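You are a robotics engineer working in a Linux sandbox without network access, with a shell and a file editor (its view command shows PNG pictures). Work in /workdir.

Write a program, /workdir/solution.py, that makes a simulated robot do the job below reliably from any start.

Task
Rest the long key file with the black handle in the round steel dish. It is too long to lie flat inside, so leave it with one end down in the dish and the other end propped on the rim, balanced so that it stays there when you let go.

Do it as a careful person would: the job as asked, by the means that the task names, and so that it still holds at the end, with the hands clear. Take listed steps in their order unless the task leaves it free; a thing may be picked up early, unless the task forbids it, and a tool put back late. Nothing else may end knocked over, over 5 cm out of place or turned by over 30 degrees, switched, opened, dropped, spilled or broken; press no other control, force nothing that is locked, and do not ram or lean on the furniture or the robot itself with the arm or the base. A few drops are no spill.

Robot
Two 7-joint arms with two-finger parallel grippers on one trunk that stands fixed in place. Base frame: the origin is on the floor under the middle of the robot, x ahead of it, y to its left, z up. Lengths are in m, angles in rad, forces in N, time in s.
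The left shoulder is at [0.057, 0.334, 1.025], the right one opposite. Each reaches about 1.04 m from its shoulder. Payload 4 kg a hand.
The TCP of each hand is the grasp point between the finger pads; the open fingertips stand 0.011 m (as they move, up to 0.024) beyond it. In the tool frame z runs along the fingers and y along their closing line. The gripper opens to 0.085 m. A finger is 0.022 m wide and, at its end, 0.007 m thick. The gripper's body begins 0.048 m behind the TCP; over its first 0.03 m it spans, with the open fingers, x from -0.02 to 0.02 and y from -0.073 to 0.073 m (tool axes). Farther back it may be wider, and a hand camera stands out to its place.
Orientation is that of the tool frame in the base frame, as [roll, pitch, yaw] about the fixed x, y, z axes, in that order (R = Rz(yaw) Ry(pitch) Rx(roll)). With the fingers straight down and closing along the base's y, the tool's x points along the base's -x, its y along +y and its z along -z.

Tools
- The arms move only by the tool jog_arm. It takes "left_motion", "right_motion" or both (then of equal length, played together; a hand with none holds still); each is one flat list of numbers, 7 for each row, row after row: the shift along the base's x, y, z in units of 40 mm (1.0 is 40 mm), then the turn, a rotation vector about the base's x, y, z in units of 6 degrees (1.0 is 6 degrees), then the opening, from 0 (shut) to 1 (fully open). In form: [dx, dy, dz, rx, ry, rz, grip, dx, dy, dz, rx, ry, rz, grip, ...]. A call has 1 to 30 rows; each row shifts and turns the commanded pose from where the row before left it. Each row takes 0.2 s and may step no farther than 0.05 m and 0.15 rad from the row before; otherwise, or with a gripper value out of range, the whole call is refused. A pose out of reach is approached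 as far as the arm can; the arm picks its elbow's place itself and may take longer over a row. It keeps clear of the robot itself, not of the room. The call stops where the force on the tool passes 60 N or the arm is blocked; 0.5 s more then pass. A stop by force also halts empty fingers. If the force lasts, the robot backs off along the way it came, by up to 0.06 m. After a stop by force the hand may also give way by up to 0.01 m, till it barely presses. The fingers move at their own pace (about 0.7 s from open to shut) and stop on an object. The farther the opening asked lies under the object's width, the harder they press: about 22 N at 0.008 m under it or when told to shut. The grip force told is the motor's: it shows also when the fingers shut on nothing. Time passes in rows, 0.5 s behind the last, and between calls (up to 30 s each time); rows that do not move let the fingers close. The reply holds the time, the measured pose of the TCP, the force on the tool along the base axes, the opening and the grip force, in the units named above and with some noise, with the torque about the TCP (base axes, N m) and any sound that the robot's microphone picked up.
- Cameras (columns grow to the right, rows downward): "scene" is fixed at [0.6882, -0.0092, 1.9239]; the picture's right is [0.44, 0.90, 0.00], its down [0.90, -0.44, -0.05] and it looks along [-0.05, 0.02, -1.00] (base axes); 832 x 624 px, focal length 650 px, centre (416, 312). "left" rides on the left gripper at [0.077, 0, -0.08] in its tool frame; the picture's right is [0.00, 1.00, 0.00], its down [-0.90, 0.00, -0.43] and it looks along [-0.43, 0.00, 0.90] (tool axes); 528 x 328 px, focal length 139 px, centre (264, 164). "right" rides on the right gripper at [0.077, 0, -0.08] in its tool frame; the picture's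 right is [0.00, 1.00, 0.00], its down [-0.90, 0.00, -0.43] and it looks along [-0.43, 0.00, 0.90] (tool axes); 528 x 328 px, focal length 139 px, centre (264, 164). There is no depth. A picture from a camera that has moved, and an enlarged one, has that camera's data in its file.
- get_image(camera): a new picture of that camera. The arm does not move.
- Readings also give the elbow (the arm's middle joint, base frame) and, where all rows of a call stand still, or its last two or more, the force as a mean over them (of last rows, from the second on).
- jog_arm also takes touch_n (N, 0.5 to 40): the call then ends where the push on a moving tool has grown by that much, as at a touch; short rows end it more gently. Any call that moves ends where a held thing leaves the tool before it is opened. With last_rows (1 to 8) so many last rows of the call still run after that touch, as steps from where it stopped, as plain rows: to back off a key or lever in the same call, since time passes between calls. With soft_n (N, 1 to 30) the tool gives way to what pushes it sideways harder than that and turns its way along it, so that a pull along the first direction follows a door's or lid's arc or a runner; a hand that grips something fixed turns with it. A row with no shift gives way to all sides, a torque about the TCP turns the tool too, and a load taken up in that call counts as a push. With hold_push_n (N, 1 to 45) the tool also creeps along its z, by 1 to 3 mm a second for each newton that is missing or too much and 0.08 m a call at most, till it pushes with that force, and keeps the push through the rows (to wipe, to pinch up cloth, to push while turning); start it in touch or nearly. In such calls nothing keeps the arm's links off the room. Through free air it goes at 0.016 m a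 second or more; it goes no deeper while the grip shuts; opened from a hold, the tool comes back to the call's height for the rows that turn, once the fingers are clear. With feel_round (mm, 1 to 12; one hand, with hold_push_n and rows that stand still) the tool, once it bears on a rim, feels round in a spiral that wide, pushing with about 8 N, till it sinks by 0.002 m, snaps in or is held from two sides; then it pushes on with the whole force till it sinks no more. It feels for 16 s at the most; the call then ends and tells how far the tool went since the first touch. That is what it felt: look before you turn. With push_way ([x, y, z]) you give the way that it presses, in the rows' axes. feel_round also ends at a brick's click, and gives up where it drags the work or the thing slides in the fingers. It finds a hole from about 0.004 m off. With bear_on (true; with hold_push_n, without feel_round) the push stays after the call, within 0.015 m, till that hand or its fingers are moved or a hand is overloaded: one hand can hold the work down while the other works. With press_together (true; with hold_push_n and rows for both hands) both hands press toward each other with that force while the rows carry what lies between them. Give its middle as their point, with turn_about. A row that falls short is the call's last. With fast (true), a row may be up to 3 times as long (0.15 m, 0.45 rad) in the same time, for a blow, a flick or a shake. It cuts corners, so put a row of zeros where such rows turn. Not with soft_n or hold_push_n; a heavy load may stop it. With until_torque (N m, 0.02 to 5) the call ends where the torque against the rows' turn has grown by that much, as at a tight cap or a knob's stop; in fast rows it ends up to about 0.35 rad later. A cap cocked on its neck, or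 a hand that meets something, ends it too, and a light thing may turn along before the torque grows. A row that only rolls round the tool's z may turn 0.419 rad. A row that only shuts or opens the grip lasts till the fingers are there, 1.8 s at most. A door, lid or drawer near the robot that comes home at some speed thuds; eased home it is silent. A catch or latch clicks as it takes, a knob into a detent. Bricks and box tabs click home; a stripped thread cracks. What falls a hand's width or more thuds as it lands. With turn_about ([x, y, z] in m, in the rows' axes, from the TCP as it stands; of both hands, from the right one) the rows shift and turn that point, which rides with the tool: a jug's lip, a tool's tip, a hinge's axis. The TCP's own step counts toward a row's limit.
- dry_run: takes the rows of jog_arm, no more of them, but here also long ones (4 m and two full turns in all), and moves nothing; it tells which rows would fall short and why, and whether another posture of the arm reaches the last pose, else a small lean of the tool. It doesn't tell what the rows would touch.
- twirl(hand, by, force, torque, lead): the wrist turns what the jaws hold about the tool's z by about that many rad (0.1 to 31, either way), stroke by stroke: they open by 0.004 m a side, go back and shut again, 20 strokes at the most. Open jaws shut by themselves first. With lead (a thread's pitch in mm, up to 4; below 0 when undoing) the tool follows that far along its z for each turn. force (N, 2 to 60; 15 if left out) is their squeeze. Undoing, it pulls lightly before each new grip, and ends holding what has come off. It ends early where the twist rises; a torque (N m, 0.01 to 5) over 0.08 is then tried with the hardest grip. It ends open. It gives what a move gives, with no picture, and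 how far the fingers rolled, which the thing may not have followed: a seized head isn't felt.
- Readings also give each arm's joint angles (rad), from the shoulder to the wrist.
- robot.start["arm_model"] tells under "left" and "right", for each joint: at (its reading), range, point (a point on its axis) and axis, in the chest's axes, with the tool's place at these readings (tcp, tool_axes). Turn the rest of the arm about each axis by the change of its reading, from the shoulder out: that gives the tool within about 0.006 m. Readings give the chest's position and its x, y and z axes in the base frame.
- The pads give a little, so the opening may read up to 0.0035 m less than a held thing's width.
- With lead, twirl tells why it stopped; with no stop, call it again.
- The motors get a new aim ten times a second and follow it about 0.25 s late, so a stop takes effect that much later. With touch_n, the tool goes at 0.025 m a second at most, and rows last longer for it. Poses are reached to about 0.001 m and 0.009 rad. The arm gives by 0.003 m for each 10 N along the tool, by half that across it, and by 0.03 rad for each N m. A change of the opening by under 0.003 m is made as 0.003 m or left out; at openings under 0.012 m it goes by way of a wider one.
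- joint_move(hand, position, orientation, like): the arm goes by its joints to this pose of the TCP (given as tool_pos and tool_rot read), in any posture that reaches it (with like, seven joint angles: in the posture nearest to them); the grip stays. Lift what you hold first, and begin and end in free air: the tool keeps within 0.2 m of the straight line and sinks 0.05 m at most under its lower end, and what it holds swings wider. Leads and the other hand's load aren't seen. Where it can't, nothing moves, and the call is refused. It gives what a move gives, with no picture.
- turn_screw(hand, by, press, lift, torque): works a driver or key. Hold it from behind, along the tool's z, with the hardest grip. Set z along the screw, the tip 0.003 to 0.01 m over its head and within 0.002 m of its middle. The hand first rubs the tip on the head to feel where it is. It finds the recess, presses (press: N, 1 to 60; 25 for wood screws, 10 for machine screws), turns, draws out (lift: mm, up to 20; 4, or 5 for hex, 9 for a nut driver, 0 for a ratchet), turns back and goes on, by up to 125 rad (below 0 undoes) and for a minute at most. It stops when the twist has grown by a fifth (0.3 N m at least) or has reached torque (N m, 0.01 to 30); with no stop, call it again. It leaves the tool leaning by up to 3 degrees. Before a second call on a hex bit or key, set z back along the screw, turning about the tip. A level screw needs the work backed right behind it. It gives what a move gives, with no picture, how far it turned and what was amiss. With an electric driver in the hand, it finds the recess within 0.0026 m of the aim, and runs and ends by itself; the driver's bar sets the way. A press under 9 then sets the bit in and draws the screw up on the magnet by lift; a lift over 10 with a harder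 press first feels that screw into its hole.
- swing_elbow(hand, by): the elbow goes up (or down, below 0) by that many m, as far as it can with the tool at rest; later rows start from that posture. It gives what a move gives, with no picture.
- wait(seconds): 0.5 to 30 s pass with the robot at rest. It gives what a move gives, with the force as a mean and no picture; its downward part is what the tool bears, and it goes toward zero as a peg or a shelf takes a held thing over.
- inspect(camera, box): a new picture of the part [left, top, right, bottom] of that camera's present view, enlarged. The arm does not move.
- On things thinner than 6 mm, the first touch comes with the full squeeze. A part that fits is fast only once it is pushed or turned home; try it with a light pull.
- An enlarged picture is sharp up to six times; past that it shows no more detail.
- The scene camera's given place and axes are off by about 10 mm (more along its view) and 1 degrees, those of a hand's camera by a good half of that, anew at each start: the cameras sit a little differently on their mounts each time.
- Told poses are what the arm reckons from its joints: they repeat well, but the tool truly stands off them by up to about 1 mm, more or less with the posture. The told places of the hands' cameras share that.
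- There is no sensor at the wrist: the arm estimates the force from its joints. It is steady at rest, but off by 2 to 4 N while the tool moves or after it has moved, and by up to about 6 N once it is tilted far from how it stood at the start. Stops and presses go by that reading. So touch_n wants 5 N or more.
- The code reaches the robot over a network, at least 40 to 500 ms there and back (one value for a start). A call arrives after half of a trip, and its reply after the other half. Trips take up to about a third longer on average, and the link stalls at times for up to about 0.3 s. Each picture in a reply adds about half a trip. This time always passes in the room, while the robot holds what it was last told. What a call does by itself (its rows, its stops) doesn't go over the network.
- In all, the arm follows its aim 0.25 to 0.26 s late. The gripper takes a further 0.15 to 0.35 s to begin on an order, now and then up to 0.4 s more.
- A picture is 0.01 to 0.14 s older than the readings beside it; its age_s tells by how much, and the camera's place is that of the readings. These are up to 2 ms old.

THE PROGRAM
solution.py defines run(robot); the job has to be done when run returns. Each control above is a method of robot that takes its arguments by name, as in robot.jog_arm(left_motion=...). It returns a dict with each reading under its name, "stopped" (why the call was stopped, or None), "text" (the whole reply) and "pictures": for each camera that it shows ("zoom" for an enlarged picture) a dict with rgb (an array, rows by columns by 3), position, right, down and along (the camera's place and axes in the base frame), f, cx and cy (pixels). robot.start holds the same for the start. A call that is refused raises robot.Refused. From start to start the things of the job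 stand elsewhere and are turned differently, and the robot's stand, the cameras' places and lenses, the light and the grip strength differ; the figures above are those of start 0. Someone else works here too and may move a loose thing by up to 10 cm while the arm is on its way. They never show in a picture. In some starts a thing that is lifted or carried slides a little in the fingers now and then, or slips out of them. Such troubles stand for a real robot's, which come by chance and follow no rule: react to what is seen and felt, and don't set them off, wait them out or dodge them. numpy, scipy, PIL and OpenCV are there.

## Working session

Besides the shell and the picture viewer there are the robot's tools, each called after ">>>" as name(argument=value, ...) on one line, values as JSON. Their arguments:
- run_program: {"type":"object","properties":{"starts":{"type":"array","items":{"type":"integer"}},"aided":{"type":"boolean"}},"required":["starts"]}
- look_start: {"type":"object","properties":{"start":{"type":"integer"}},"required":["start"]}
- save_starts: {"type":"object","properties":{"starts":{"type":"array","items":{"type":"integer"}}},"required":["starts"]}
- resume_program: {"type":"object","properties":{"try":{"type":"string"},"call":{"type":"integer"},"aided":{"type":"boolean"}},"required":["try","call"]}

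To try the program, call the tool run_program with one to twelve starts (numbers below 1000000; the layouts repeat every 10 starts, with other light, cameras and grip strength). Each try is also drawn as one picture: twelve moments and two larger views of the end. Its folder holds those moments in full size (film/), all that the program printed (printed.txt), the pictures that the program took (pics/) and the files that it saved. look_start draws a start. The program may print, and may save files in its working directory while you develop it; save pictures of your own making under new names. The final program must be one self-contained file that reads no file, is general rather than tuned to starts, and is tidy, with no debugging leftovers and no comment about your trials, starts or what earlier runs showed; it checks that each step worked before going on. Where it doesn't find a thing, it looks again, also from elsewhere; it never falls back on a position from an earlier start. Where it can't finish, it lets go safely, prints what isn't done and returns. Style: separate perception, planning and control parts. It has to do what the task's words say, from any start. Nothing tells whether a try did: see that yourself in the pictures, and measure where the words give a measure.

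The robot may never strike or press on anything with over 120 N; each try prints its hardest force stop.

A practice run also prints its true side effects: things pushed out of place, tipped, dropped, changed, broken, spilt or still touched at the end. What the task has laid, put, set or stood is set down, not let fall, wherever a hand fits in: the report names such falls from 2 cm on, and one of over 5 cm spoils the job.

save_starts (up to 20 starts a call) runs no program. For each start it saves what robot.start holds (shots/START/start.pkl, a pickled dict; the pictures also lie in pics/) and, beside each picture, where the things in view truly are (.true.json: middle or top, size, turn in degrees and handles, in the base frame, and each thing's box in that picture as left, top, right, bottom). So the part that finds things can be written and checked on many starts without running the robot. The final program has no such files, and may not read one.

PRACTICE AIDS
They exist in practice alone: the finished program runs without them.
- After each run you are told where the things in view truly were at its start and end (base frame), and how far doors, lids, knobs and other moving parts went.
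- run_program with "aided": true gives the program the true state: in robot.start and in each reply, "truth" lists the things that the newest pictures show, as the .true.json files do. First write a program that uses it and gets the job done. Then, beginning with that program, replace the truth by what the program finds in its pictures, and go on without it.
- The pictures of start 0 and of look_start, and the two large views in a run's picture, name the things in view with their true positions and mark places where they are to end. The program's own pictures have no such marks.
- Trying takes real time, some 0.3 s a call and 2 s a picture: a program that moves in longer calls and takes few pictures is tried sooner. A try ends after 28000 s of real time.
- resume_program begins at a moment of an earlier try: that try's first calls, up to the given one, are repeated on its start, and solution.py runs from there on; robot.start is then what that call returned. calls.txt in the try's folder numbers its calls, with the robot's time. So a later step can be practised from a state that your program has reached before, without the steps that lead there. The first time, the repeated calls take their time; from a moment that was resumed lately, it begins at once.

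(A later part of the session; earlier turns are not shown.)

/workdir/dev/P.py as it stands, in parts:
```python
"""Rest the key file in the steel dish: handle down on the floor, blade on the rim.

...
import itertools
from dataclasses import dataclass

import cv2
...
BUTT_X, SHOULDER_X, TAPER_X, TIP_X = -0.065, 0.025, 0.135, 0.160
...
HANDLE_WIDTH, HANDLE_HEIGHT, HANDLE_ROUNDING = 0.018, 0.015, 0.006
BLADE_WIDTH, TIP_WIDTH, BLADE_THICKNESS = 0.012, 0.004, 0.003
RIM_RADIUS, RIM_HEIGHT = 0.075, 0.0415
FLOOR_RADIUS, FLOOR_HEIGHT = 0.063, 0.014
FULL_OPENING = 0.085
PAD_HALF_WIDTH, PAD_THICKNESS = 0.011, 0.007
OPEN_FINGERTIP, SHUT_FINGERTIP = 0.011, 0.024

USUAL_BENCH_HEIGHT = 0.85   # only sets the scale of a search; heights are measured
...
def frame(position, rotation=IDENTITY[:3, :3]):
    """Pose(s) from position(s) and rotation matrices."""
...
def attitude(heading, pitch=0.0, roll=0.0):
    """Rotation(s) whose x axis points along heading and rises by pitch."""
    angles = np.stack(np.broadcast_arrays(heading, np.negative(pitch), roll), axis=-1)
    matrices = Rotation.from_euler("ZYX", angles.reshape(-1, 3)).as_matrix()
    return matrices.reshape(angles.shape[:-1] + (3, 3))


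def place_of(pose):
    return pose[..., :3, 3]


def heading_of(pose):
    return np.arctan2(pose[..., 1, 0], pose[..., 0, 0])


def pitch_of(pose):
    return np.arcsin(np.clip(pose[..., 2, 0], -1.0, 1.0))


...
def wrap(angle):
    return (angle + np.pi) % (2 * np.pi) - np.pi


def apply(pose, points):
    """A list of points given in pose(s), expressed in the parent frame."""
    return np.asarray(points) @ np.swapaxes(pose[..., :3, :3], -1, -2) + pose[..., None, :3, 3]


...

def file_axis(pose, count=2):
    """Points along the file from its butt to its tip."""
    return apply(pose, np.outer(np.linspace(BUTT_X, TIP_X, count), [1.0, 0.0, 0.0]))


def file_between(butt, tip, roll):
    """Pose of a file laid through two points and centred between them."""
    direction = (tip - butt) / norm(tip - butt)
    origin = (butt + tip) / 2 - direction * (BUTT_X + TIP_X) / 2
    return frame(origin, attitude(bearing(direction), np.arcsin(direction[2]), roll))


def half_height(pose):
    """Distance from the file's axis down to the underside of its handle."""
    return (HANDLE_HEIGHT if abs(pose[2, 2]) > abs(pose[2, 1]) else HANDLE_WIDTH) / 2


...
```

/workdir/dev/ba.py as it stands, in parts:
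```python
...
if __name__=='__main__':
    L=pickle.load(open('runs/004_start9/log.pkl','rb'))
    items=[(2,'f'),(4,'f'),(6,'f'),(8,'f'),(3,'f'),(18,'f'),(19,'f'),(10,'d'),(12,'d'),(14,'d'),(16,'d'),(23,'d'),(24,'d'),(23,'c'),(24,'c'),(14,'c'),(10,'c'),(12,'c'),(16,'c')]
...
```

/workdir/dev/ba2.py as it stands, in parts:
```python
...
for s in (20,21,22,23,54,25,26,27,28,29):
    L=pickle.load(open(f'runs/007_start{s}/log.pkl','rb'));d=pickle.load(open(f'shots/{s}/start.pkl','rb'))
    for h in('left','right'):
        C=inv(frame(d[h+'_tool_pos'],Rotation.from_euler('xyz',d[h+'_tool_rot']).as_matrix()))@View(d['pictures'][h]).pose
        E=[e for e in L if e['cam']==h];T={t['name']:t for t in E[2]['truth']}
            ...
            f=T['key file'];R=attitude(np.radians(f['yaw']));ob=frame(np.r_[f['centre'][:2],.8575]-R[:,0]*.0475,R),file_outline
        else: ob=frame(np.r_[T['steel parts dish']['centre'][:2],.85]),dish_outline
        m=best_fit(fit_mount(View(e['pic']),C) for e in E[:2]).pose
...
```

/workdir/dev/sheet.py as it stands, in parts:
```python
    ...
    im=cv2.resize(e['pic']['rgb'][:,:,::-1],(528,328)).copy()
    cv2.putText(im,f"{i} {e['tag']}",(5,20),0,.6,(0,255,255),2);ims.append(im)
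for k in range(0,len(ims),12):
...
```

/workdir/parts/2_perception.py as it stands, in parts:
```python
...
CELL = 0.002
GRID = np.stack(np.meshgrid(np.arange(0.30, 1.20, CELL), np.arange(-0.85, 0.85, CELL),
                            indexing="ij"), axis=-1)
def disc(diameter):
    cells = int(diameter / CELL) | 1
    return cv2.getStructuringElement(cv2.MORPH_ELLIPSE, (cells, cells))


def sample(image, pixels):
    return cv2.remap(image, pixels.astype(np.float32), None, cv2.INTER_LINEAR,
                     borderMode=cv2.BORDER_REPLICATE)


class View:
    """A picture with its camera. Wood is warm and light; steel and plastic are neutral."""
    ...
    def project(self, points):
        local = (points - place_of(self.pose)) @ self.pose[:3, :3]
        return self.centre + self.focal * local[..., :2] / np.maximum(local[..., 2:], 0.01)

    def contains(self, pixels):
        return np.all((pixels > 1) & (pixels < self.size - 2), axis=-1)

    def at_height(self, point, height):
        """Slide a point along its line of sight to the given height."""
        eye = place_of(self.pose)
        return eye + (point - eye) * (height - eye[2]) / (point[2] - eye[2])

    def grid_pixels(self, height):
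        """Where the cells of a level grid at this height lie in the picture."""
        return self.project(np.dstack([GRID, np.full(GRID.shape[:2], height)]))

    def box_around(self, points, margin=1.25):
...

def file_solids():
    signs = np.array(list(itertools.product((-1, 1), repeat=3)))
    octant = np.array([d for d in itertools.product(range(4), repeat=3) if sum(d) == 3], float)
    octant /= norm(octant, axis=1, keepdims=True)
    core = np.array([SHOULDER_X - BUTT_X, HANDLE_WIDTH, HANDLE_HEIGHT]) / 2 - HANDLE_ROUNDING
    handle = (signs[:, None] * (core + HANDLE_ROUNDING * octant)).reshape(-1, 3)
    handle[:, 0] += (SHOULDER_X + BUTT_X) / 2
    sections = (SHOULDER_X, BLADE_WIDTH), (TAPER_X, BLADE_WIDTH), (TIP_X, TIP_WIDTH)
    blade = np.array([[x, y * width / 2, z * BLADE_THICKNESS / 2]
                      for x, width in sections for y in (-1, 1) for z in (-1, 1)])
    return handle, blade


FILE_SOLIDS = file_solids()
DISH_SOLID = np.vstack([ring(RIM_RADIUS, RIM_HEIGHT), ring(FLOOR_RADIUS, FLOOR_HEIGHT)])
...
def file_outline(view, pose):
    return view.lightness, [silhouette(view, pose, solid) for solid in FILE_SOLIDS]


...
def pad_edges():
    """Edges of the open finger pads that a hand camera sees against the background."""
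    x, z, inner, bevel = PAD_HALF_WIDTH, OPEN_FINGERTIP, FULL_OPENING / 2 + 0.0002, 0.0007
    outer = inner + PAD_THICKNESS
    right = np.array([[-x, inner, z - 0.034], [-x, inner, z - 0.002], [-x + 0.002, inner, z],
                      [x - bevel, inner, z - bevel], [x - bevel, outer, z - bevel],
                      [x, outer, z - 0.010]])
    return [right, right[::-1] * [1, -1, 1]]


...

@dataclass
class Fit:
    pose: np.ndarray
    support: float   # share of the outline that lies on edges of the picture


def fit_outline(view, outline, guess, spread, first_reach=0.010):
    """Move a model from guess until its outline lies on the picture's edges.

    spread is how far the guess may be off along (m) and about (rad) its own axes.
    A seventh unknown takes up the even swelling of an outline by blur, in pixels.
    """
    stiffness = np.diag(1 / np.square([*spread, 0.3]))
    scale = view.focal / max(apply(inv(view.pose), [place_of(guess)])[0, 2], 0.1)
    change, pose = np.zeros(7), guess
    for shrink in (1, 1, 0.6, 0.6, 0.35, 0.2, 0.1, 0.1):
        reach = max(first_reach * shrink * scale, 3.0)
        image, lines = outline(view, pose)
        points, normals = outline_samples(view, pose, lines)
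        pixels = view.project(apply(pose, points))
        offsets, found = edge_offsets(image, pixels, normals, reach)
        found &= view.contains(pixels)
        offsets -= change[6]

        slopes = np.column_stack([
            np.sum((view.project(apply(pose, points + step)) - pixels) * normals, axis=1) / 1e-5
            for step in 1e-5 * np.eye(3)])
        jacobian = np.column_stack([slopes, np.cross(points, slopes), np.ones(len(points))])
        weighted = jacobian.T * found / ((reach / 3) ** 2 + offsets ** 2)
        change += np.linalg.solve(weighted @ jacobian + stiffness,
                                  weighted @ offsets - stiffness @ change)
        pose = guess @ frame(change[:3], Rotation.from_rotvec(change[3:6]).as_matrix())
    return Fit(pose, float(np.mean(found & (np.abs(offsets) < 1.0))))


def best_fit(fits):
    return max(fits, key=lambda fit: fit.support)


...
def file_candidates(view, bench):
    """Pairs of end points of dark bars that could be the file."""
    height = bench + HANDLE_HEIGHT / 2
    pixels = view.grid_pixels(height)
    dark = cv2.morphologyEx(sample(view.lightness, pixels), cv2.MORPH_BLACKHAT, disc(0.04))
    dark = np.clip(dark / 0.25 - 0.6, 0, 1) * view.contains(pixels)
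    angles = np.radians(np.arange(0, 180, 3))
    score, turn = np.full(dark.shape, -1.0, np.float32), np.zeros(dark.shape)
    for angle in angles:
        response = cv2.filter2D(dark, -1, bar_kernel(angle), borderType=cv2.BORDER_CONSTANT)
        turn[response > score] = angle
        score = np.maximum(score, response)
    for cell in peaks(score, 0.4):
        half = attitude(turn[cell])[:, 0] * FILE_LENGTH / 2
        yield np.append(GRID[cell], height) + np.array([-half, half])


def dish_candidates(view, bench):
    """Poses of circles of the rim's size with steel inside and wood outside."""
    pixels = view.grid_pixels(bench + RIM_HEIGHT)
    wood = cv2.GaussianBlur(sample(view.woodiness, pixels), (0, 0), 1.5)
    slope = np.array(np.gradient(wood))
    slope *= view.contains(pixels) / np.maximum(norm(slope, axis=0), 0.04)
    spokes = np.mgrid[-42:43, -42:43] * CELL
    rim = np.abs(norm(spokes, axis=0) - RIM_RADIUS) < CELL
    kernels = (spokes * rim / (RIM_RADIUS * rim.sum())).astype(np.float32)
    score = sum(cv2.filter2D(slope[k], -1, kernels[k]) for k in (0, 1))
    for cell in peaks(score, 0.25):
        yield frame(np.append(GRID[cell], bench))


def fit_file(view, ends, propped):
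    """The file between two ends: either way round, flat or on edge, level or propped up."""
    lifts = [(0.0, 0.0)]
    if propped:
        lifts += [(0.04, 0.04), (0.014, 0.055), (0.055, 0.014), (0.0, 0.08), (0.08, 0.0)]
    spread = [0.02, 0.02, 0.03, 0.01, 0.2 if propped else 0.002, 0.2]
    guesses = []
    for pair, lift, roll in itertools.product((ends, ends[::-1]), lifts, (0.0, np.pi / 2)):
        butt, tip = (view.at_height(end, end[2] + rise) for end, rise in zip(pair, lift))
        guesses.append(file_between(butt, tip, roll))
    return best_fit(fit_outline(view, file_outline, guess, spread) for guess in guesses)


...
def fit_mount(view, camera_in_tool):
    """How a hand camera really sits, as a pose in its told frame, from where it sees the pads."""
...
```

View /workdir/tmp/all.png

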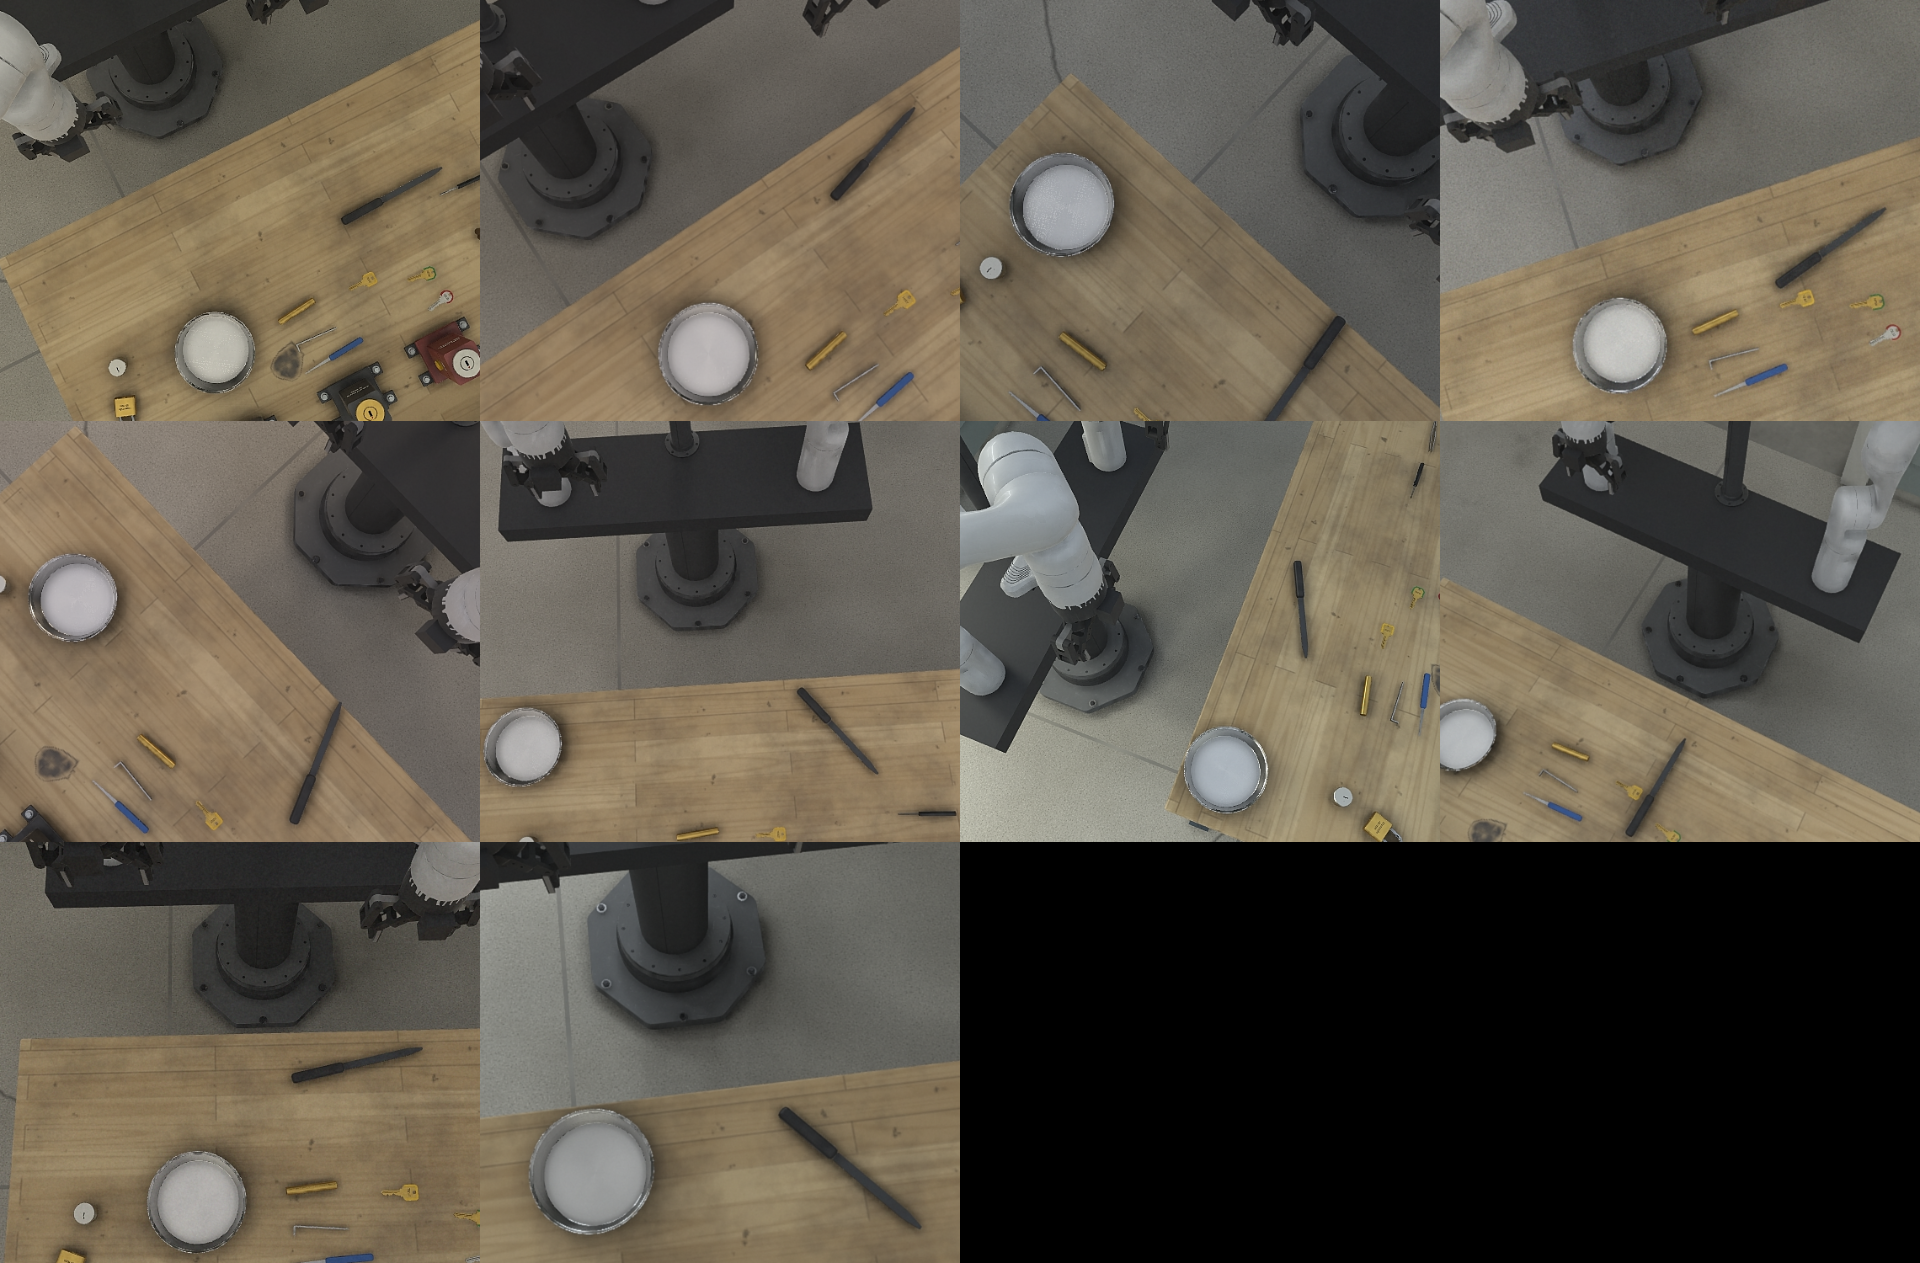

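```bash
cd /workdir && python - <<'E'
import re
h=open('parts/1_head.py').read()
h=h.replace('''OPEN_FINGERTIP, SHUT_FINGERTIP = 0.011, 0.024
''','''OPEN_FINGERTIP, SHUT_FINGERTIP, PALM_Z = 0.011, 0.024, -0.048
''')
h=h.replace('''def file_axis(pose, count=2):''','''def unrolled(pose):
    """The pose with its y axis made level."""
    return frame(place_of(pose), attitude(heading_of(pose), pitch_of(pose)))


def file_axis(pose, count=2):''')
h=h[:h.index('def half_height')]+'''def underside(file, stations):
    """How far the file's underside lies below its axis at these places along it."""
    flat = abs(file[2, 2]) > abs(file[2, 1])
    handle, blade = (HANDLE_HEIGHT, BLADE_THICKNESS) if flat else (HANDLE_WIDTH, BLADE_WIDTH)
    return np.where(np.less(stations, SHOULDER_X), handle, blade) / 2


def from_middle(dish, points):
    """Level distance of points from the middle of the dish."""
    return norm(points[..., :2] - dish[:2, 3], axis=-1)


def ground_under(points, dish, margin=0.0):
    """Height of the dish or the bench under points, with the dish's wall thickened by margin."""
    radii = np.array([FLOOR_RADIUS, RIM_RADIUS - 0.003, RIM_RADIUS, RIM_RADIUS + 0.001])
    return dish[2, 3] + np.interp(from_middle(dish, points), radii + margin * np.array([-1, -1, 1, 1]),
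                                  [FLOOR_HEIGHT, RIM_HEIGHT, RIM_HEIGHT, 0.0])


def settled(file, dish):
    """The pose in which the file comes to rest on whatever lies straight under it."""
    stations = np.linspace(BUTT_X + HANDLE_ROUNDING, TIP_X, 120)
    points = apply(file, np.outer(stations, [1.0, 0.0, 0.0]))
    least = ground_under(points, dish) + underside(file, stations)
    pitches = np.radians(np.arange(-40, 40.1, 0.25))
    heights = np.max(least - np.outer(np.sin(pitches), stations), axis=1)
    rest = frame([*file[:2, 3], heights.min()], attitude(heading_of(file), pitches[heights.argmin()]))
    return rest @ inv(unrolled(file)) @ file


def fingertip(opening):
    """How far the fingertips stand beyond the TCP."""
    return SHUT_FINGERTIP - (SHUT_FINGERTIP - OPEN_FINGERTIP) * (opening / FULL_OPENING) ** 2.5


def finger_back(opening, z):
    """How far the outside of a finger and its linkage stands from the tool's axis at z."""
    behind = fingertip(opening) - z
    return np.minimum(opening / 2 + np.interp(behind, [0, 0.025, 0.04, 0.085], [PAD_THICKNESS, 0.012, 0.031, 0.056]), 0.075)


'''
open('parts/1_head.py','w').write(h)

p=open('parts/2_perception.py').read()
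p=p.replace('''    def contains(self, pixels):
        return np.all((pixels > 1) & (pixels < self.size - 2), axis=-1)
''','''    def shows(self, points):
        pixels = self.project(points)
        return np.all((pixels > 1) & (pixels < self.size - 2), axis=-1)
''')
p=p.replace('''    def grid_pixels(self, height):
        """Where the cells of a level grid at this height lie in the picture."""
        return self.project(np.dstack([GRID, np.full(GRID.shape[:2], height)]))
''','''    def from_above(self, image, height):
        """The image laid out on the level grid at this height, and which cells are in sight."""
        cells = np.dstack([GRID, np.full(GRID.shape[:2], height)])
        return sample(image, self.project(cells)), self.shows(cells)
''')
p=p.replace('''def file_solids():''','''class HandView(View):
    """The view of a hand camera, part of which its own gripper hides."""

    def __init__(self, picture, mount_error, camera_in_tool, opening):
        super().__init__(picture, mount_error)
        self.eye = place_of(camera_in_tool @ mount_error)
        self.tool = self.pose @ inv(camera_in_tool @ mount_error)
        self.opening = opening

    def shows(self, points):
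        rays = (points - place_of(self.pose)) @ self.tool[:3, :3]
        visible = super().shows(points)
        for face in (PAD_HALF_WIDTH, -PAD_HALF_WIDTH):
            share = (self.eye[0] - face) / np.maximum(-rays[..., 0], 1e-6)
            y, z = np.abs(self.eye[1] + share * rays[..., 1]), self.eye[2] + share * rays[..., 2]
            within = (z < fingertip(self.opening)) & (y < finger_back(self.opening, z))
            between = (z > PALM_Z) & (y < self.opening / 2)
            visible &= (share > 1) | ~within | between
        return visible


def file_solids():''')
p=p[:p.index('    x, z, inner, bevel')]+'''    right = np.array([[-0.0111, 0.043, -0.021], [-0.0111, 0.043, 0.008], [-0.008, 0.043, 0.0108],
                      [0.007, 0.043, 0.0108], [0.0091, 0.0435, 0.0097], [0.0091, 0.048, 0.0097],
                      [0.0113, 0.0491, 0.008], [0.0113, 0.0491, 0.002]])
'''+p[p.index('    return [right, right[::-1]'):]
p=p.replace('''        found &= view.contains(pixels)
''','''        visible = view.shows(apply(pose, points))
        found &= visible
''')
p=p.replace('''    return Fit(pose, float(np.mean(found & (np.abs(offsets) < 1.0))))''','''    return Fit(pose, np.sum(found & (np.abs(offsets) < 1.0)) / max(visible.sum(), 0.6 * len(points)))''')
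p=p.replace("# share of the outline that lies on edges of the picture","# share of the visible outline that lies on edges of the picture")
p=p.replace('''    pixels = view.grid_pixels(height)
    dark = cv2.morphologyEx(sample(view.lightness, pixels), cv2.MORPH_BLACKHAT, disc(0.04))
    dark = np.clip(dark / 0.25 - 0.6, 0, 1) * view.contains(pixels)
''','''    lightness, visible = view.from_above(view.lightness, height)
    dark = cv2.morphologyEx(lightness, cv2.MORPH_BLACKHAT, disc(0.04))
    dark = np.clip(dark / 0.25 - 0.6, 0, 1) * visible
''')
p=p.replace('''    pixels = view.grid_pixels(bench + RIM_HEIGHT)
    wood = cv2.GaussianBlur(sample(view.woodiness, pixels), (0, 0), 1.5)
    slope = np.array(np.gradient(wood))
    slope *= view.contains(pixels) / np.maximum(norm(slope, axis=0), 0.04)
''','''    woodiness, visible = view.from_above(view.woodiness, bench + RIM_HEIGHT)
    slope = np.array(np.gradient(cv2.GaussianBlur(woodiness, (0, 0), 1.5)))
    slope *= visible / np.maximum(norm(slope, axis=0), 0.04)
''')
open('parts/2_perception.py','w').write(p)
E
cat parts/1_head.py parts/2_perception.py > dev/P.py
cat > dev/t_mask.py <<'E'
import sys,pickle
sys.path.insert(0,'dev')
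from P import *
L=pickle.load(open('runs/004_start9/log.pkl','rb'));d=pickle.load(open('shots/9/start.pkl','rb'))
C={h:inv(frame(d[h+'_tool_pos'],Rotation.from_euler('xyz',d[h+'_tool_rot']).as_matrix()))@View(d['pictures'][h]).pose for h in('left','right')}
M={}
for i in (3,5,7,9,11,13,15,17,19):
    e=L[i];f=fit_mount(View(e['pic']),C[e['cam']]);print(i,e['cam'],f.support.round(2),(place_of(f.pose)*1e3).round(1))
    if e['cam'] not in M or M[e['cam']].support<f.support:M[e['cam']]=f
ims=[]
for i,e in enumerate(L):
    if e['cam']=='scene' or e['pic']['f']>200 or e['cam'] not in M:continue
    v=HandView(e['pic'],M[e['cam']].pose,C[e['cam']],e['arms'][e['cam']][2])
    uu,vv=np.meshgrid(np.arange(528),np.arange(328))
    pts=apply(v.pose,np.dstack([(uu-v.centre[0])/v.focal,(vv-v.centre[1])/v.focal,np.ones(uu.shape)]).reshape(-1,3)*.4)
    m=v.shows(pts).reshape(328,528).astype(np.uint8)
    im=e['pic']['rgb'][:,:,::-1].copy();im[cv2.morphologyEx(m,cv2.MORPH_GRADIENT,np.ones((2,2)))>0]=(0,255,0)
    cv2.putText(im,f"{i} {e['tag']}",(5,20),0,.6,(0,255,255),2);ims.append(im)
ims=ims[-12:]
while len(ims)%3:ims.append(np.zeros_like(ims[0]))
cv2.imwrite('tmp/m.png',np.vstack([np.hstack(ims[i:i+3]) for i in range(0,len(ims),3)]))
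E
python dev/t_mask.py
```

```text
3 left 0.78 [4.3 2.2 4.7]
5 left 0.87 [4.2 1.4 5. ]
7 left 0.96 [3.9 1.7 5.1]
9 left 0.78 [4.5 1.9 4.9]
11 right 0.97 [0.1 1.6 4.7]
13 right 0.96 [0.2 1.6 4.7]
15 right 0.97 [-0.1  1.8  4.7]
17 right 0.81 [-0.2  1.8  4.6]
19 right 0.84 [0.3 1.8 4.7]
```

View /workdir/tmp/m.png

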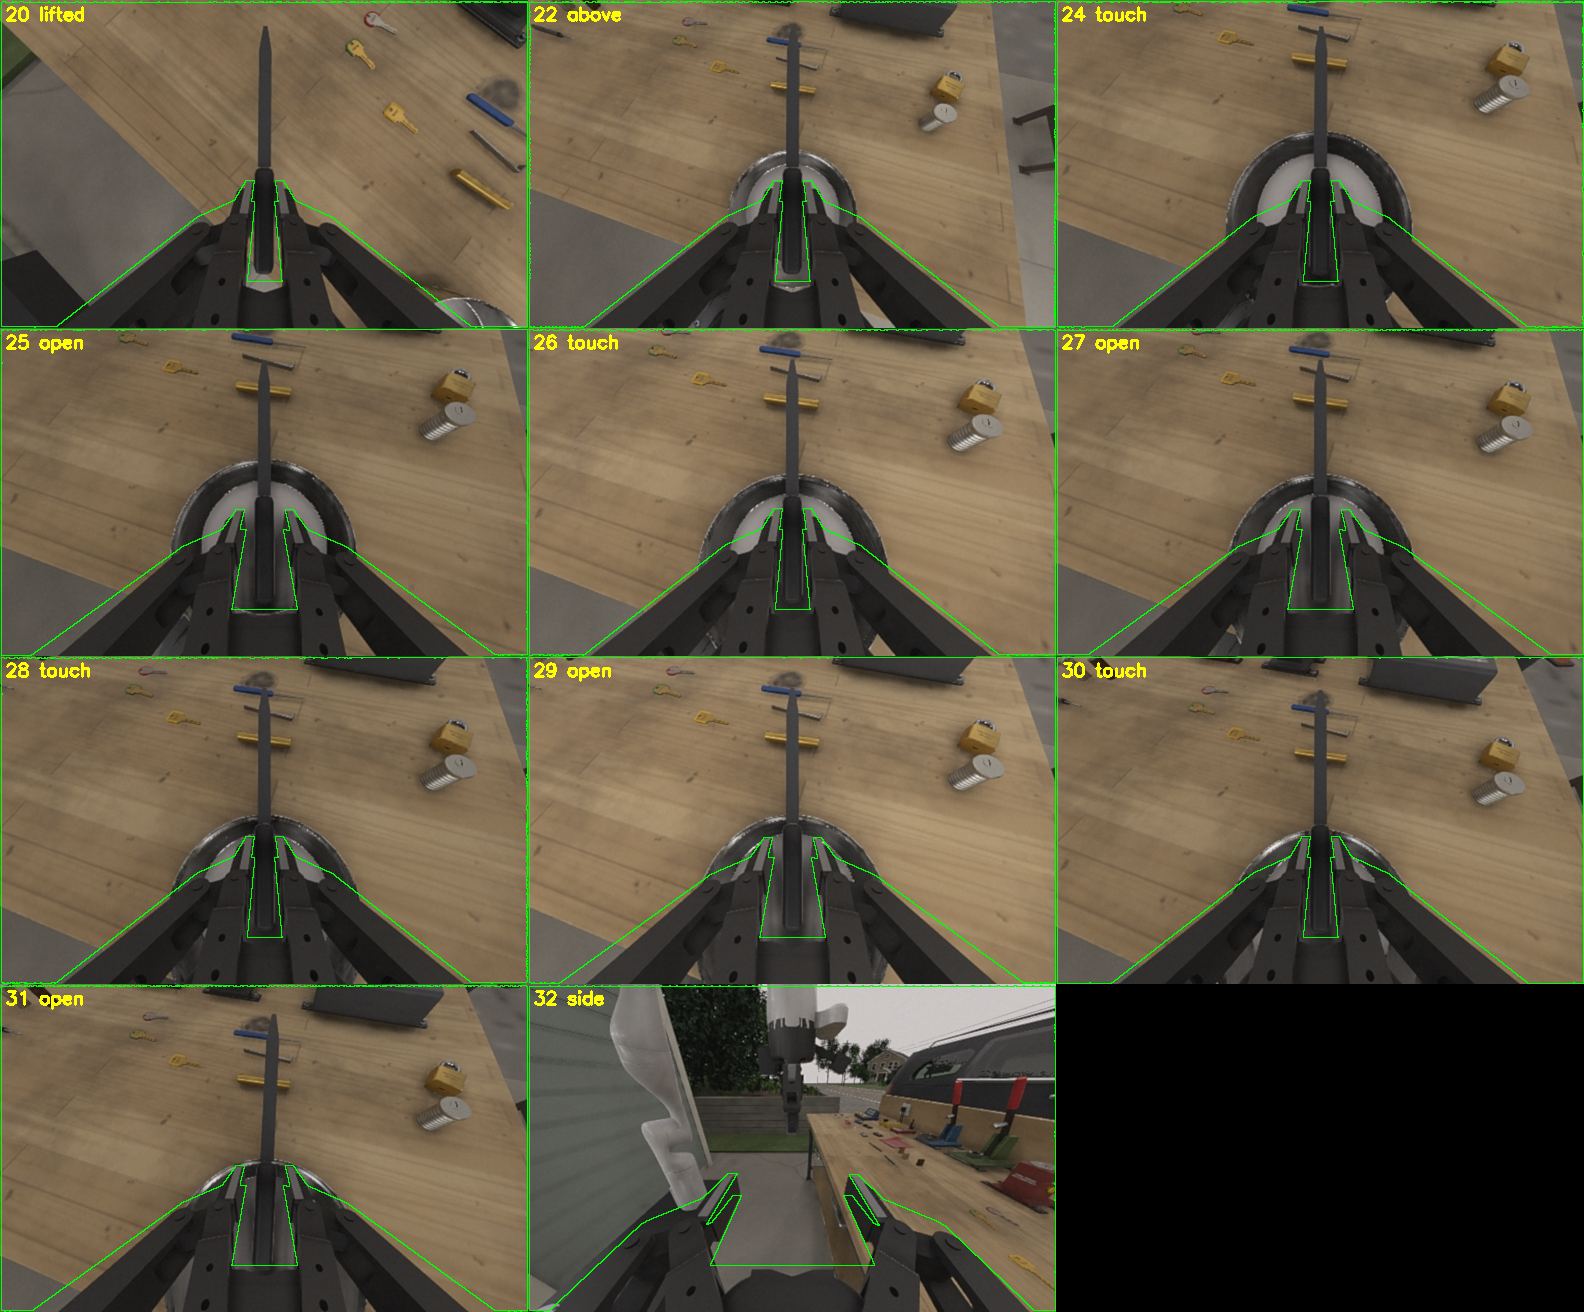

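```bash
cd /workdir && python - <<'E'
p=open('parts/2_perception.py').read()
p=p.replace("for face in (PAD_HALF_WIDTH, -PAD_HALF_WIDTH):","for face in np.linspace(-PAD_HALF_WIDTH, PAD_HALF_WIDTH, 4):")
p=p[:p.index('def fit_file(')]+'''def dropped_into_place(view, ends, roll, dish):
    """A file at rest whose butt and tip lie on the lines of sight through the ends."""
    file = file_between(*ends, roll)
    for _ in range(3):
        heights = file_axis(settled(file, dish))[:, 2]
        file = file_between(*map(view.at_height, ends, heights), roll)
    return file


def find_file(view, dish, expected=None):
    """Pose of the file lying on the bench or the dish, or None."""
    guesses = [] if expected is None else [expected]
    for ends in file_candidates(view, dish[2, 3]):
        lifts = [(0.0, 0.0)]
        if from_middle(dish, np.linspace(*ends)).min() < 2 * RIM_RADIUS:
            lifts += [(0.04, 0.04), (0.014, 0.055), (0.055, 0.014), (0.0, 0.08), (0.08, 0.0)]
        for pair, lift, roll in itertools.product((ends, ends[::-1]), lifts, (0.0, np.pi / 2)):
            lifted = list(map(view.at_height, pair, pair[:, 2] + lift))
            guess = dropped_into_place(view, lifted, roll, dish)
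            if not any(np.allclose(guess, other, atol=0.01) for other in guesses):
                guesses.append(guess)
    spread = [0.02, 0.02, 0.01, 0.01, 0.01, 0.2]
    return best_pose((fit_outline(view, file_outline, guess, spread) for guess in guesses), 0.68)


def find_held_file(view, expected):
    """Pose of the file between shut fingers, where it can only have slid and pivoted, or None."""
    upright = unrolled(expected)
    roll = inv(upright) @ expected

    def outline(view, pose):
        image, lines = file_outline(view, pose @ roll)
        return image, [apply(roll, line) for line in lines]

    spread = [0.02, 0.002, 0.002, 0.01, 0.2, 0.02]
    guesses = [upright @ frame([slide, 0, 0], attitude(0, pivot))
               for slide in (0, -0.012, 0.012) for pivot in (0, -0.2, 0.2, -0.45, 0.45)]
    pose = best_pose((fit_outline(view, outline, guess, spread, 0.007) for guess in guesses), 0.45)
    return None if pose is None else pose @ roll


def find_dish(view, bench, expected=None):
    """Pose of the dish standing on the bench, or None."""
    guesses = list(dish_candidates(view, bench)) + ([] if expected is None else [expected])
    spread = [0.02, 0.02, 0.01, 1e-4, 1e-4, 1e-4]
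    pose = best_pose((fit_outline(view, dish_outline, guess, spread) for guess in guesses), 0.42)
    return None if pose is None else frame(view.at_height(place_of(pose), bench))


def fit_mount(view, camera_in_tool):
    """How a hand camera really sits, as a pose in its told frame, from where it sees the pads."""
    edges = [apply(inv(camera_in_tool), line) for line in pad_edges()]
    spread = [0.006, 0.006, 0.008, 0.008, 0.008, 0.008]
    shifts = itertools.product((0, -0.007, 0.007), (0, -0.007, 0.007), (0, -0.01, 0.01))
    fit = max(fit_outline(view, lambda *_: (view.lightness, edges), view.pose @ frame(shift),
                          spread, 0.006) for shift in shifts)
    return Fit(inv(fit.pose) @ view.pose, fit.support)


def signed_distance(region):
    """Distance of each cell from the region; below zero inside it."""
    def to_nearest(cells):
        return np.minimum(cv2.distanceTransform((~cells).astype(np.uint8), cv2.DIST_L2, 5) * CELL, 1.0)
    return to_nearest(region) - to_nearest(~region)


def opened(region, diameter):
    """The parts of a region that a disc fits into."""
    return cv2.morphologyEx(region.astype(np.uint8), cv2.MORPH_OPEN, disc(diameter)) > 0


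def cell_of(points):
    """Grid cells of points as (column, row)."""
    cells = np.rint((points[..., :2] - GRID[0, 0]) / CELL).astype(np.int32)
    return np.clip(cells, 0, np.array(GRID.shape[:2]) - 1)[..., ::-1]


class BenchMap:
    """Distances to the bench's edge and to what stands on it, besides the file and the dish.

    One picture shows no heights, so whatever is broad counts as tall.
    """

    def __init__(self, view, file, dish):
        colours = cv2.GaussianBlur(np.dstack([view.warmth, view.greenness]), (0, 0), 1.0)
        colours, visible = view.from_above(colours, dish[2, 3])
        known = np.zeros(visible.shape, np.uint8)
        for pose, solid in zip((file, file, dish), (*FILE_SOLIDS, DISH_SOLID)):
            covered = np.array([view.at_height(point, dish[2, 3]) for point in apply(pose, solid)])
            cv2.fillConvexPoly(known, cv2.convexHull(cell_of(covered)), 1)
        from_known = signed_distance(known > 0)
        known = from_known < 0.005

        wood_colour = np.median(colours[visible & ~known & (from_known < 0.04)], axis=0)
        wood = visible & (norm((colours - wood_colour) / [0.2, 0.08], axis=2) < 1)
        labels, _ = ndimage.label(opened(wood | known, 0.02))
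        top = np.argwhere(labels == np.bincount(labels[labels > 0]).argmax())[:, ::-1]
        top = cv2.fillConvexPoly(np.zeros(wood.shape, np.uint8), cv2.convexHull(top), 1) > 0
        things = opened(top & visible & ~wood & ~known, 0.005)

        self.edge = signed_distance(~top)
        self.things = signed_distance(things)
        self.tall_things = signed_distance(opened(things, 0.05))


def at(distances, points):
    columns, rows = np.moveaxis(cell_of(points), -1, 0)
    return distances[rows, columns]


'''
p=p.replace('''@dataclass
class Fit:
    pose: np.ndarray
''','''@dataclass(order=True)
class Fit:
    pose: np.ndarray = field(compare=False)
''')
p=p.replace('''def best_fit(fits):
    return max(fits, key=lambda fit: fit.support)
''','''def best_pose(fits, least_support):
    return max([Fit(None, least_support), *fits]).pose
''')
open('parts/2_perception.py','w').write(p)
h=open('parts/1_head.py').read().replace("import dataclass\n","import dataclass, field\n");open('parts/1_head.py','w').write(h)
E
cat parts/1_head.py parts/2_perception.py > dev/P.py
cat > dev/t_scene.py <<'E'
import sys,pickle,json,time
sys.path.insert(0,'dev')
import P
from P import *
S=[]
def bp(fits,least):
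    fits=sorted(fits,reverse=True);out=[]
    for f in fits:
        if all(norm(place_of(f.pose)-place_of(o.pose))>.03 for o in out):out.append(f)
    S.append([round(float(f.support),2) for f in out[:3]]);return max([Fit(None,least),*fits]).pose
P.best_pose=bp
np.set_printoptions(precision=0,suppress=True,linewidth=170)
for s in range(int(sys.argv[1]),int(sys.argv[2])):
    d=pickle.load(open(f'shots/{s}/start.pkl','rb'));T={t['name']:t for t in json.load(open(f'shots/{s}/pics/000_scene.true.json'))['things']}
    v=View(d['pictures']['scene']);t=time.time()
    D=find_dish(v,.85);F=find_file(v,D) if D is not None else None
    f=T.get('key file');dd=T.get('steel parts dish')
    if F is None: print(s,'FAIL',S[-2:]);continue
    print(s,'file',S[-1],(v.at_height(file_axis(F).mean(0),.8575)-f['centre'])[:2]*1e3,round(np.degrees(wrap(heading_of(F)-np.radians(f['yaw'])))),'flat' if abs(F[2,2])>.7 else 'EDGE','dish',S[-2],(place_of(D)-dd['centre'])[:2]*1e3,round(time.time()-t,1))
    m=BenchMap(v,F,D);im=v.from_above(d['pictures']['scene']['rgb'][:,:,::-1].copy(),.85)[0]
    for a,c in((m.edge,(255,0,0)),(m.things,(0,255,0)),(m.tall_things,(0,0,255))):im[(a>0)&(a<.0045)]=c
    im=cv2.resize(im[::-1,::-1],(476,252),interpolation=cv2.INTER_AREA);cv2.putText(im,str(s),(5,240),0,.6,(0,255,255),2);cv2.imwrite(f'tmp/map{s}.png',im)
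E
(python dev/t_scene.py 0 30 > tmp/a.txt & python dev/t_scene.py 30 60 > tmp/b.txt; wait); cat tmp/a.txt tmp/b.txt
python - <<'E'
import cv2,numpy as np
ims=[cv2.imread(f'/workdir/tmp/map{s}.png') for s in list(range(10))+list(range(50,60))]
ims=[i if i is not None else np.zeros((252,476,3),np.uint8) for i in ims]
cv2.imwrite('/workdir/tmp/all.png',np.vstack([np.hstack(ims[i:i+4]) for i in range(0,20,4)]))
E
```

```text
0 file [0.98, 0.58, 0.57] [ 2. -3.] 0 flat dish [0.92, 0.33, 0.24] [ 6. -2.] 1.2
1 file [0.96, 0.49, 0.45] [  6. -10.] -1 flat dish [0.98] [ -0. -13.] 1.1
2 file [0.98, 0.49, 0.46] [5. 8.] 0 flat dish [1.0] [ 2. 13.] 1.1
3 file [0.97, 0.53, 0.51] [23. 17.] -1 flat dish [0.99] [16.  9.] 1.1
4 file [0.98, 0.53, 0.48] [  5. -20.] 1 flat dish [0.96, 0.2, 0.18] [ 13. -16.] 1.2
5 file [0.97, 0.58, 0.52] [-6.  9.] 0 flat dish [1.0] [-1.  9.] 1.1
6 file [0.97, 0.57, 0.52] [11. -4.] -1 flat dish [1.0, 0.21, 0.17] [4. 1.] 1.2
7 file [0.98, 0.58, 0.56] [49. 11.] 1 flat dish [0.98, 0.22] [53.  8.] 1.2
8 file [0.97, 0.49, 0.43] [15. 24.] 0 flat dish [0.97] [15. 22.] 1.1
9 file [0.97, 0.5, 0.44] [ -4. -18.] 0 flat dish [1.0] [ -3. -23.] 1.2
10 file [0.97, 0.59, 0.46] [1. 5.] 0 flat dish [1.0, 0.08] [-1.  6.] 1.1
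11 file [0.98, 0.56, 0.47] [11.  5.] -1 flat dish [1.0] [ 8. -1.] 1.1
12 file [0.97, 0.49, 0.42] [-22.  16.] 1 flat dish [0.94] [-14.   7.] 1.1
13 file [0.98, 0.38, 0.29] [-13. -10.] 1 flat dish [0.99] [-9. -8.] 1.1
14 file [0.98, 0.49, 0.47] [-13.   7.] 0 flat dish [1.0, 0.18] [-9.  2.] 1.1
15 file [0.98, 0.58, 0.56] [-0. 11.] 0 flat dish [0.99] [-2. 14.] 1.1
16 file [0.97, 0.56, 0.46] [ 14. -15.] 1 flat dish [0.96, 0.22] [ 17. -14.] 1.1
17 file [0.97, 0.58, 0.46] [-9. -3.] 1 flat dish [0.99, 0.2] [-3. -1.] 1.1
18 file [0.97, 0.53, 0.48] [7. 1.] 0 flat dish [0.99, 0.12] [4. 1.] 1.1
19 file [0.96, 0.44, 0.44] [-3.  8.] 0 flat dish [1.0] [ 0. 14.] 1.1
20 file [0.97, 0.51, 0.48] [ 13. -12.] 0 flat dish [0.89] [ 14. -14.] 1.2
21 file [0.97, 0.46, 0.43] [34. 11.] 0 flat dish [1.0] [36. -1.] 1.2
22 file [0.99, 0.56, 0.45] [ -6. -20.] 0 EDGE dish [0.96, 0.19, 0.17] [ -7. -16.] 1.2
23 file [0.97, 0.52, 0.45] [-20. -14.] 0 flat dish [0.97, 0.24] [-19. -12.] 1.2
24 file [0.97, 0.57, 0.57] [ 7. -4.] 0 flat dish [0.94] [  3. -14.] 1.2
25 file [0.97, 0.56, 0.47] [18.  4.] 0 flat dish [0.99] [20. -8.] 1.2
26 file [0.96, 0.52, 0.46] [-12.   6.] -1 flat dish [1.0, 0.18, 0.14] [-17.  -3.] 1.2
27 file [0.98, 0.55, 0.53] [ 3. 28.] 0 flat dish [0.99, 0.23, 0.23] [ 2. 31.] 1.2
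28 file [0.95, 0.52, 0.44] [-17.  12.] -1 flat dish [0.99] [-20.   9.] 1.2
29 file [0.97, 0.57, 0.54] [ -3. -10.] 0 flat dish [0.99] [ -1. -10.] 1.1
30 file [0.97, 0.63, 0.56] [11. 18.] 0 flat dish [0.96, 0.31, 0.2] [12. 21.] 1.2
31 file [0.98, 0.49, 0.47] [20.  6.] 0 flat dish [0.98, 0.25, 0.16] [15.  8.] 1.2
32 file [0.97, 0.52, 0.45] [12. 13.] 0 flat dish [0.99, 0.26, 0.17] [ 6. 14.] 1.2
33 file [0.98, 0.51, 0.44] [  8. -15.] 0 flat dish [0.99, 0.22] [  9. -21.] 1.1
34 file [0.95, 0.52, 0.5] [ 4. 13.] 1 flat dish [0.95] [10.  6.] 1.2
35 file [0.98, 0.59, 0.5] [  6. -11.] 0 flat dish [0.92, 0.33] [  3. -21.] 1.2
36 file [0.98, 0.56, 0.49] [ 9. 14.] 1 flat dish [0.99, 0.15, 0.13] [14. 12.] 1.2
37 file [0.97, 0.58, 0.57] [-3. -3.] 0 flat dish [0.92, 0.18, 0.16] [-2. -4.] 1.2
38 file [0.98, 0.46, 0.39] [  3. -17.] 0 flat dish [0.99] [ -1. -12.] 1.1
39 file [0.96, 0.57, 0.49] [ 8. -9.] -1 flat dish [1.0] [  7. -12.] 1.2
40 file [0.97, 0.54, 0.51] [19.  4.] 0 flat dish [0.99, 0.22, 0.17] [20. -8.] 1.2
41 file [0.96, 0.51, 0.46] [ 20. -11.] 0 flat dish [1.0] [ 18. -10.] 1.1
42 file [0.96, 0.54, 0.48] [24. 19.] 0 flat dish [0.97] [21. 15.] 1.1
43 file [0.97, 0.49, 0.47] [-11. -16.] -1 flat dish [0.98] [-14. -17.] 1.1
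44 file [0.98, 0.55, 0.45] [-12. -16.] 1 flat dish [0.99] [ -7. -20.] 1.1
45 file [0.96, 0.51, 0.51] [ 12. -18.] 0 flat dish [0.94] [12. -9.] 1.1
46 file [0.97, 0.51, 0.4] [-19.  11.] 0 flat dish [0.89, 0.21, 0.14] [-20.  13.] 1.2
47 file [0.96, 0.51, 0.46] [  6. -24.] 0 flat dish [0.99] [  0. -19.] 1.2
48 file [0.97, 0.46, 0.44] [ 18. -10.] 0 flat dish [0.99] [15. -7.] 1.1
49 file [0.98, 0.57, 0.47] [-13.   1.] -1 flat dish [0.97] [-15.   2.] 1.1
50 file [0.98, 0.57, 0.56] [-13.  19.] 0 flat dish [0.96, 0.21, 0.21] [-8. 17.] 1.1
51 file [0.95, 0.52, 0.5] [-20. -13.] 0 flat dish [1.0] [-16. -13.] 1.1
52 file [0.92, 0.5, 0.4] [-6. -2.] 0 flat dish [0.99] [-13.  15.] 1.1
53 file [0.97, 0.51, 0.44] [ -0. -15.] 0 flat dish [0.99] [ -3. -15.] 1.1
54 file [0.97, 0.54, 0.46] [-12. -18.] 0 flat dish [0.94] [-13. -18.] 1.1
55 file [0.97, 0.58, 0.47] [6. 1.] 0 flat dish [0.99] [ 4. -3.] 1.1
56 file [0.98, 0.58, 0.47] [ 21. -15.] 0 flat dish [1.0] [ 19. -17.] 1.1
57 file [0.97, 0.57, 0.45] [-4.  6.] 0 flat dish [0.99, 0.25, 0.12] [-4.  2.] 1.1
58 file [0.98, 0.51, 0.47] [ 4. -6.] -1 flat dish [0.95] [-2. -9.] 1.1
59 file [0.93, 0.43, 0.41] [ 7. 10.] 0 flat dish [0.97] [ 8. 17.] 1.1
```

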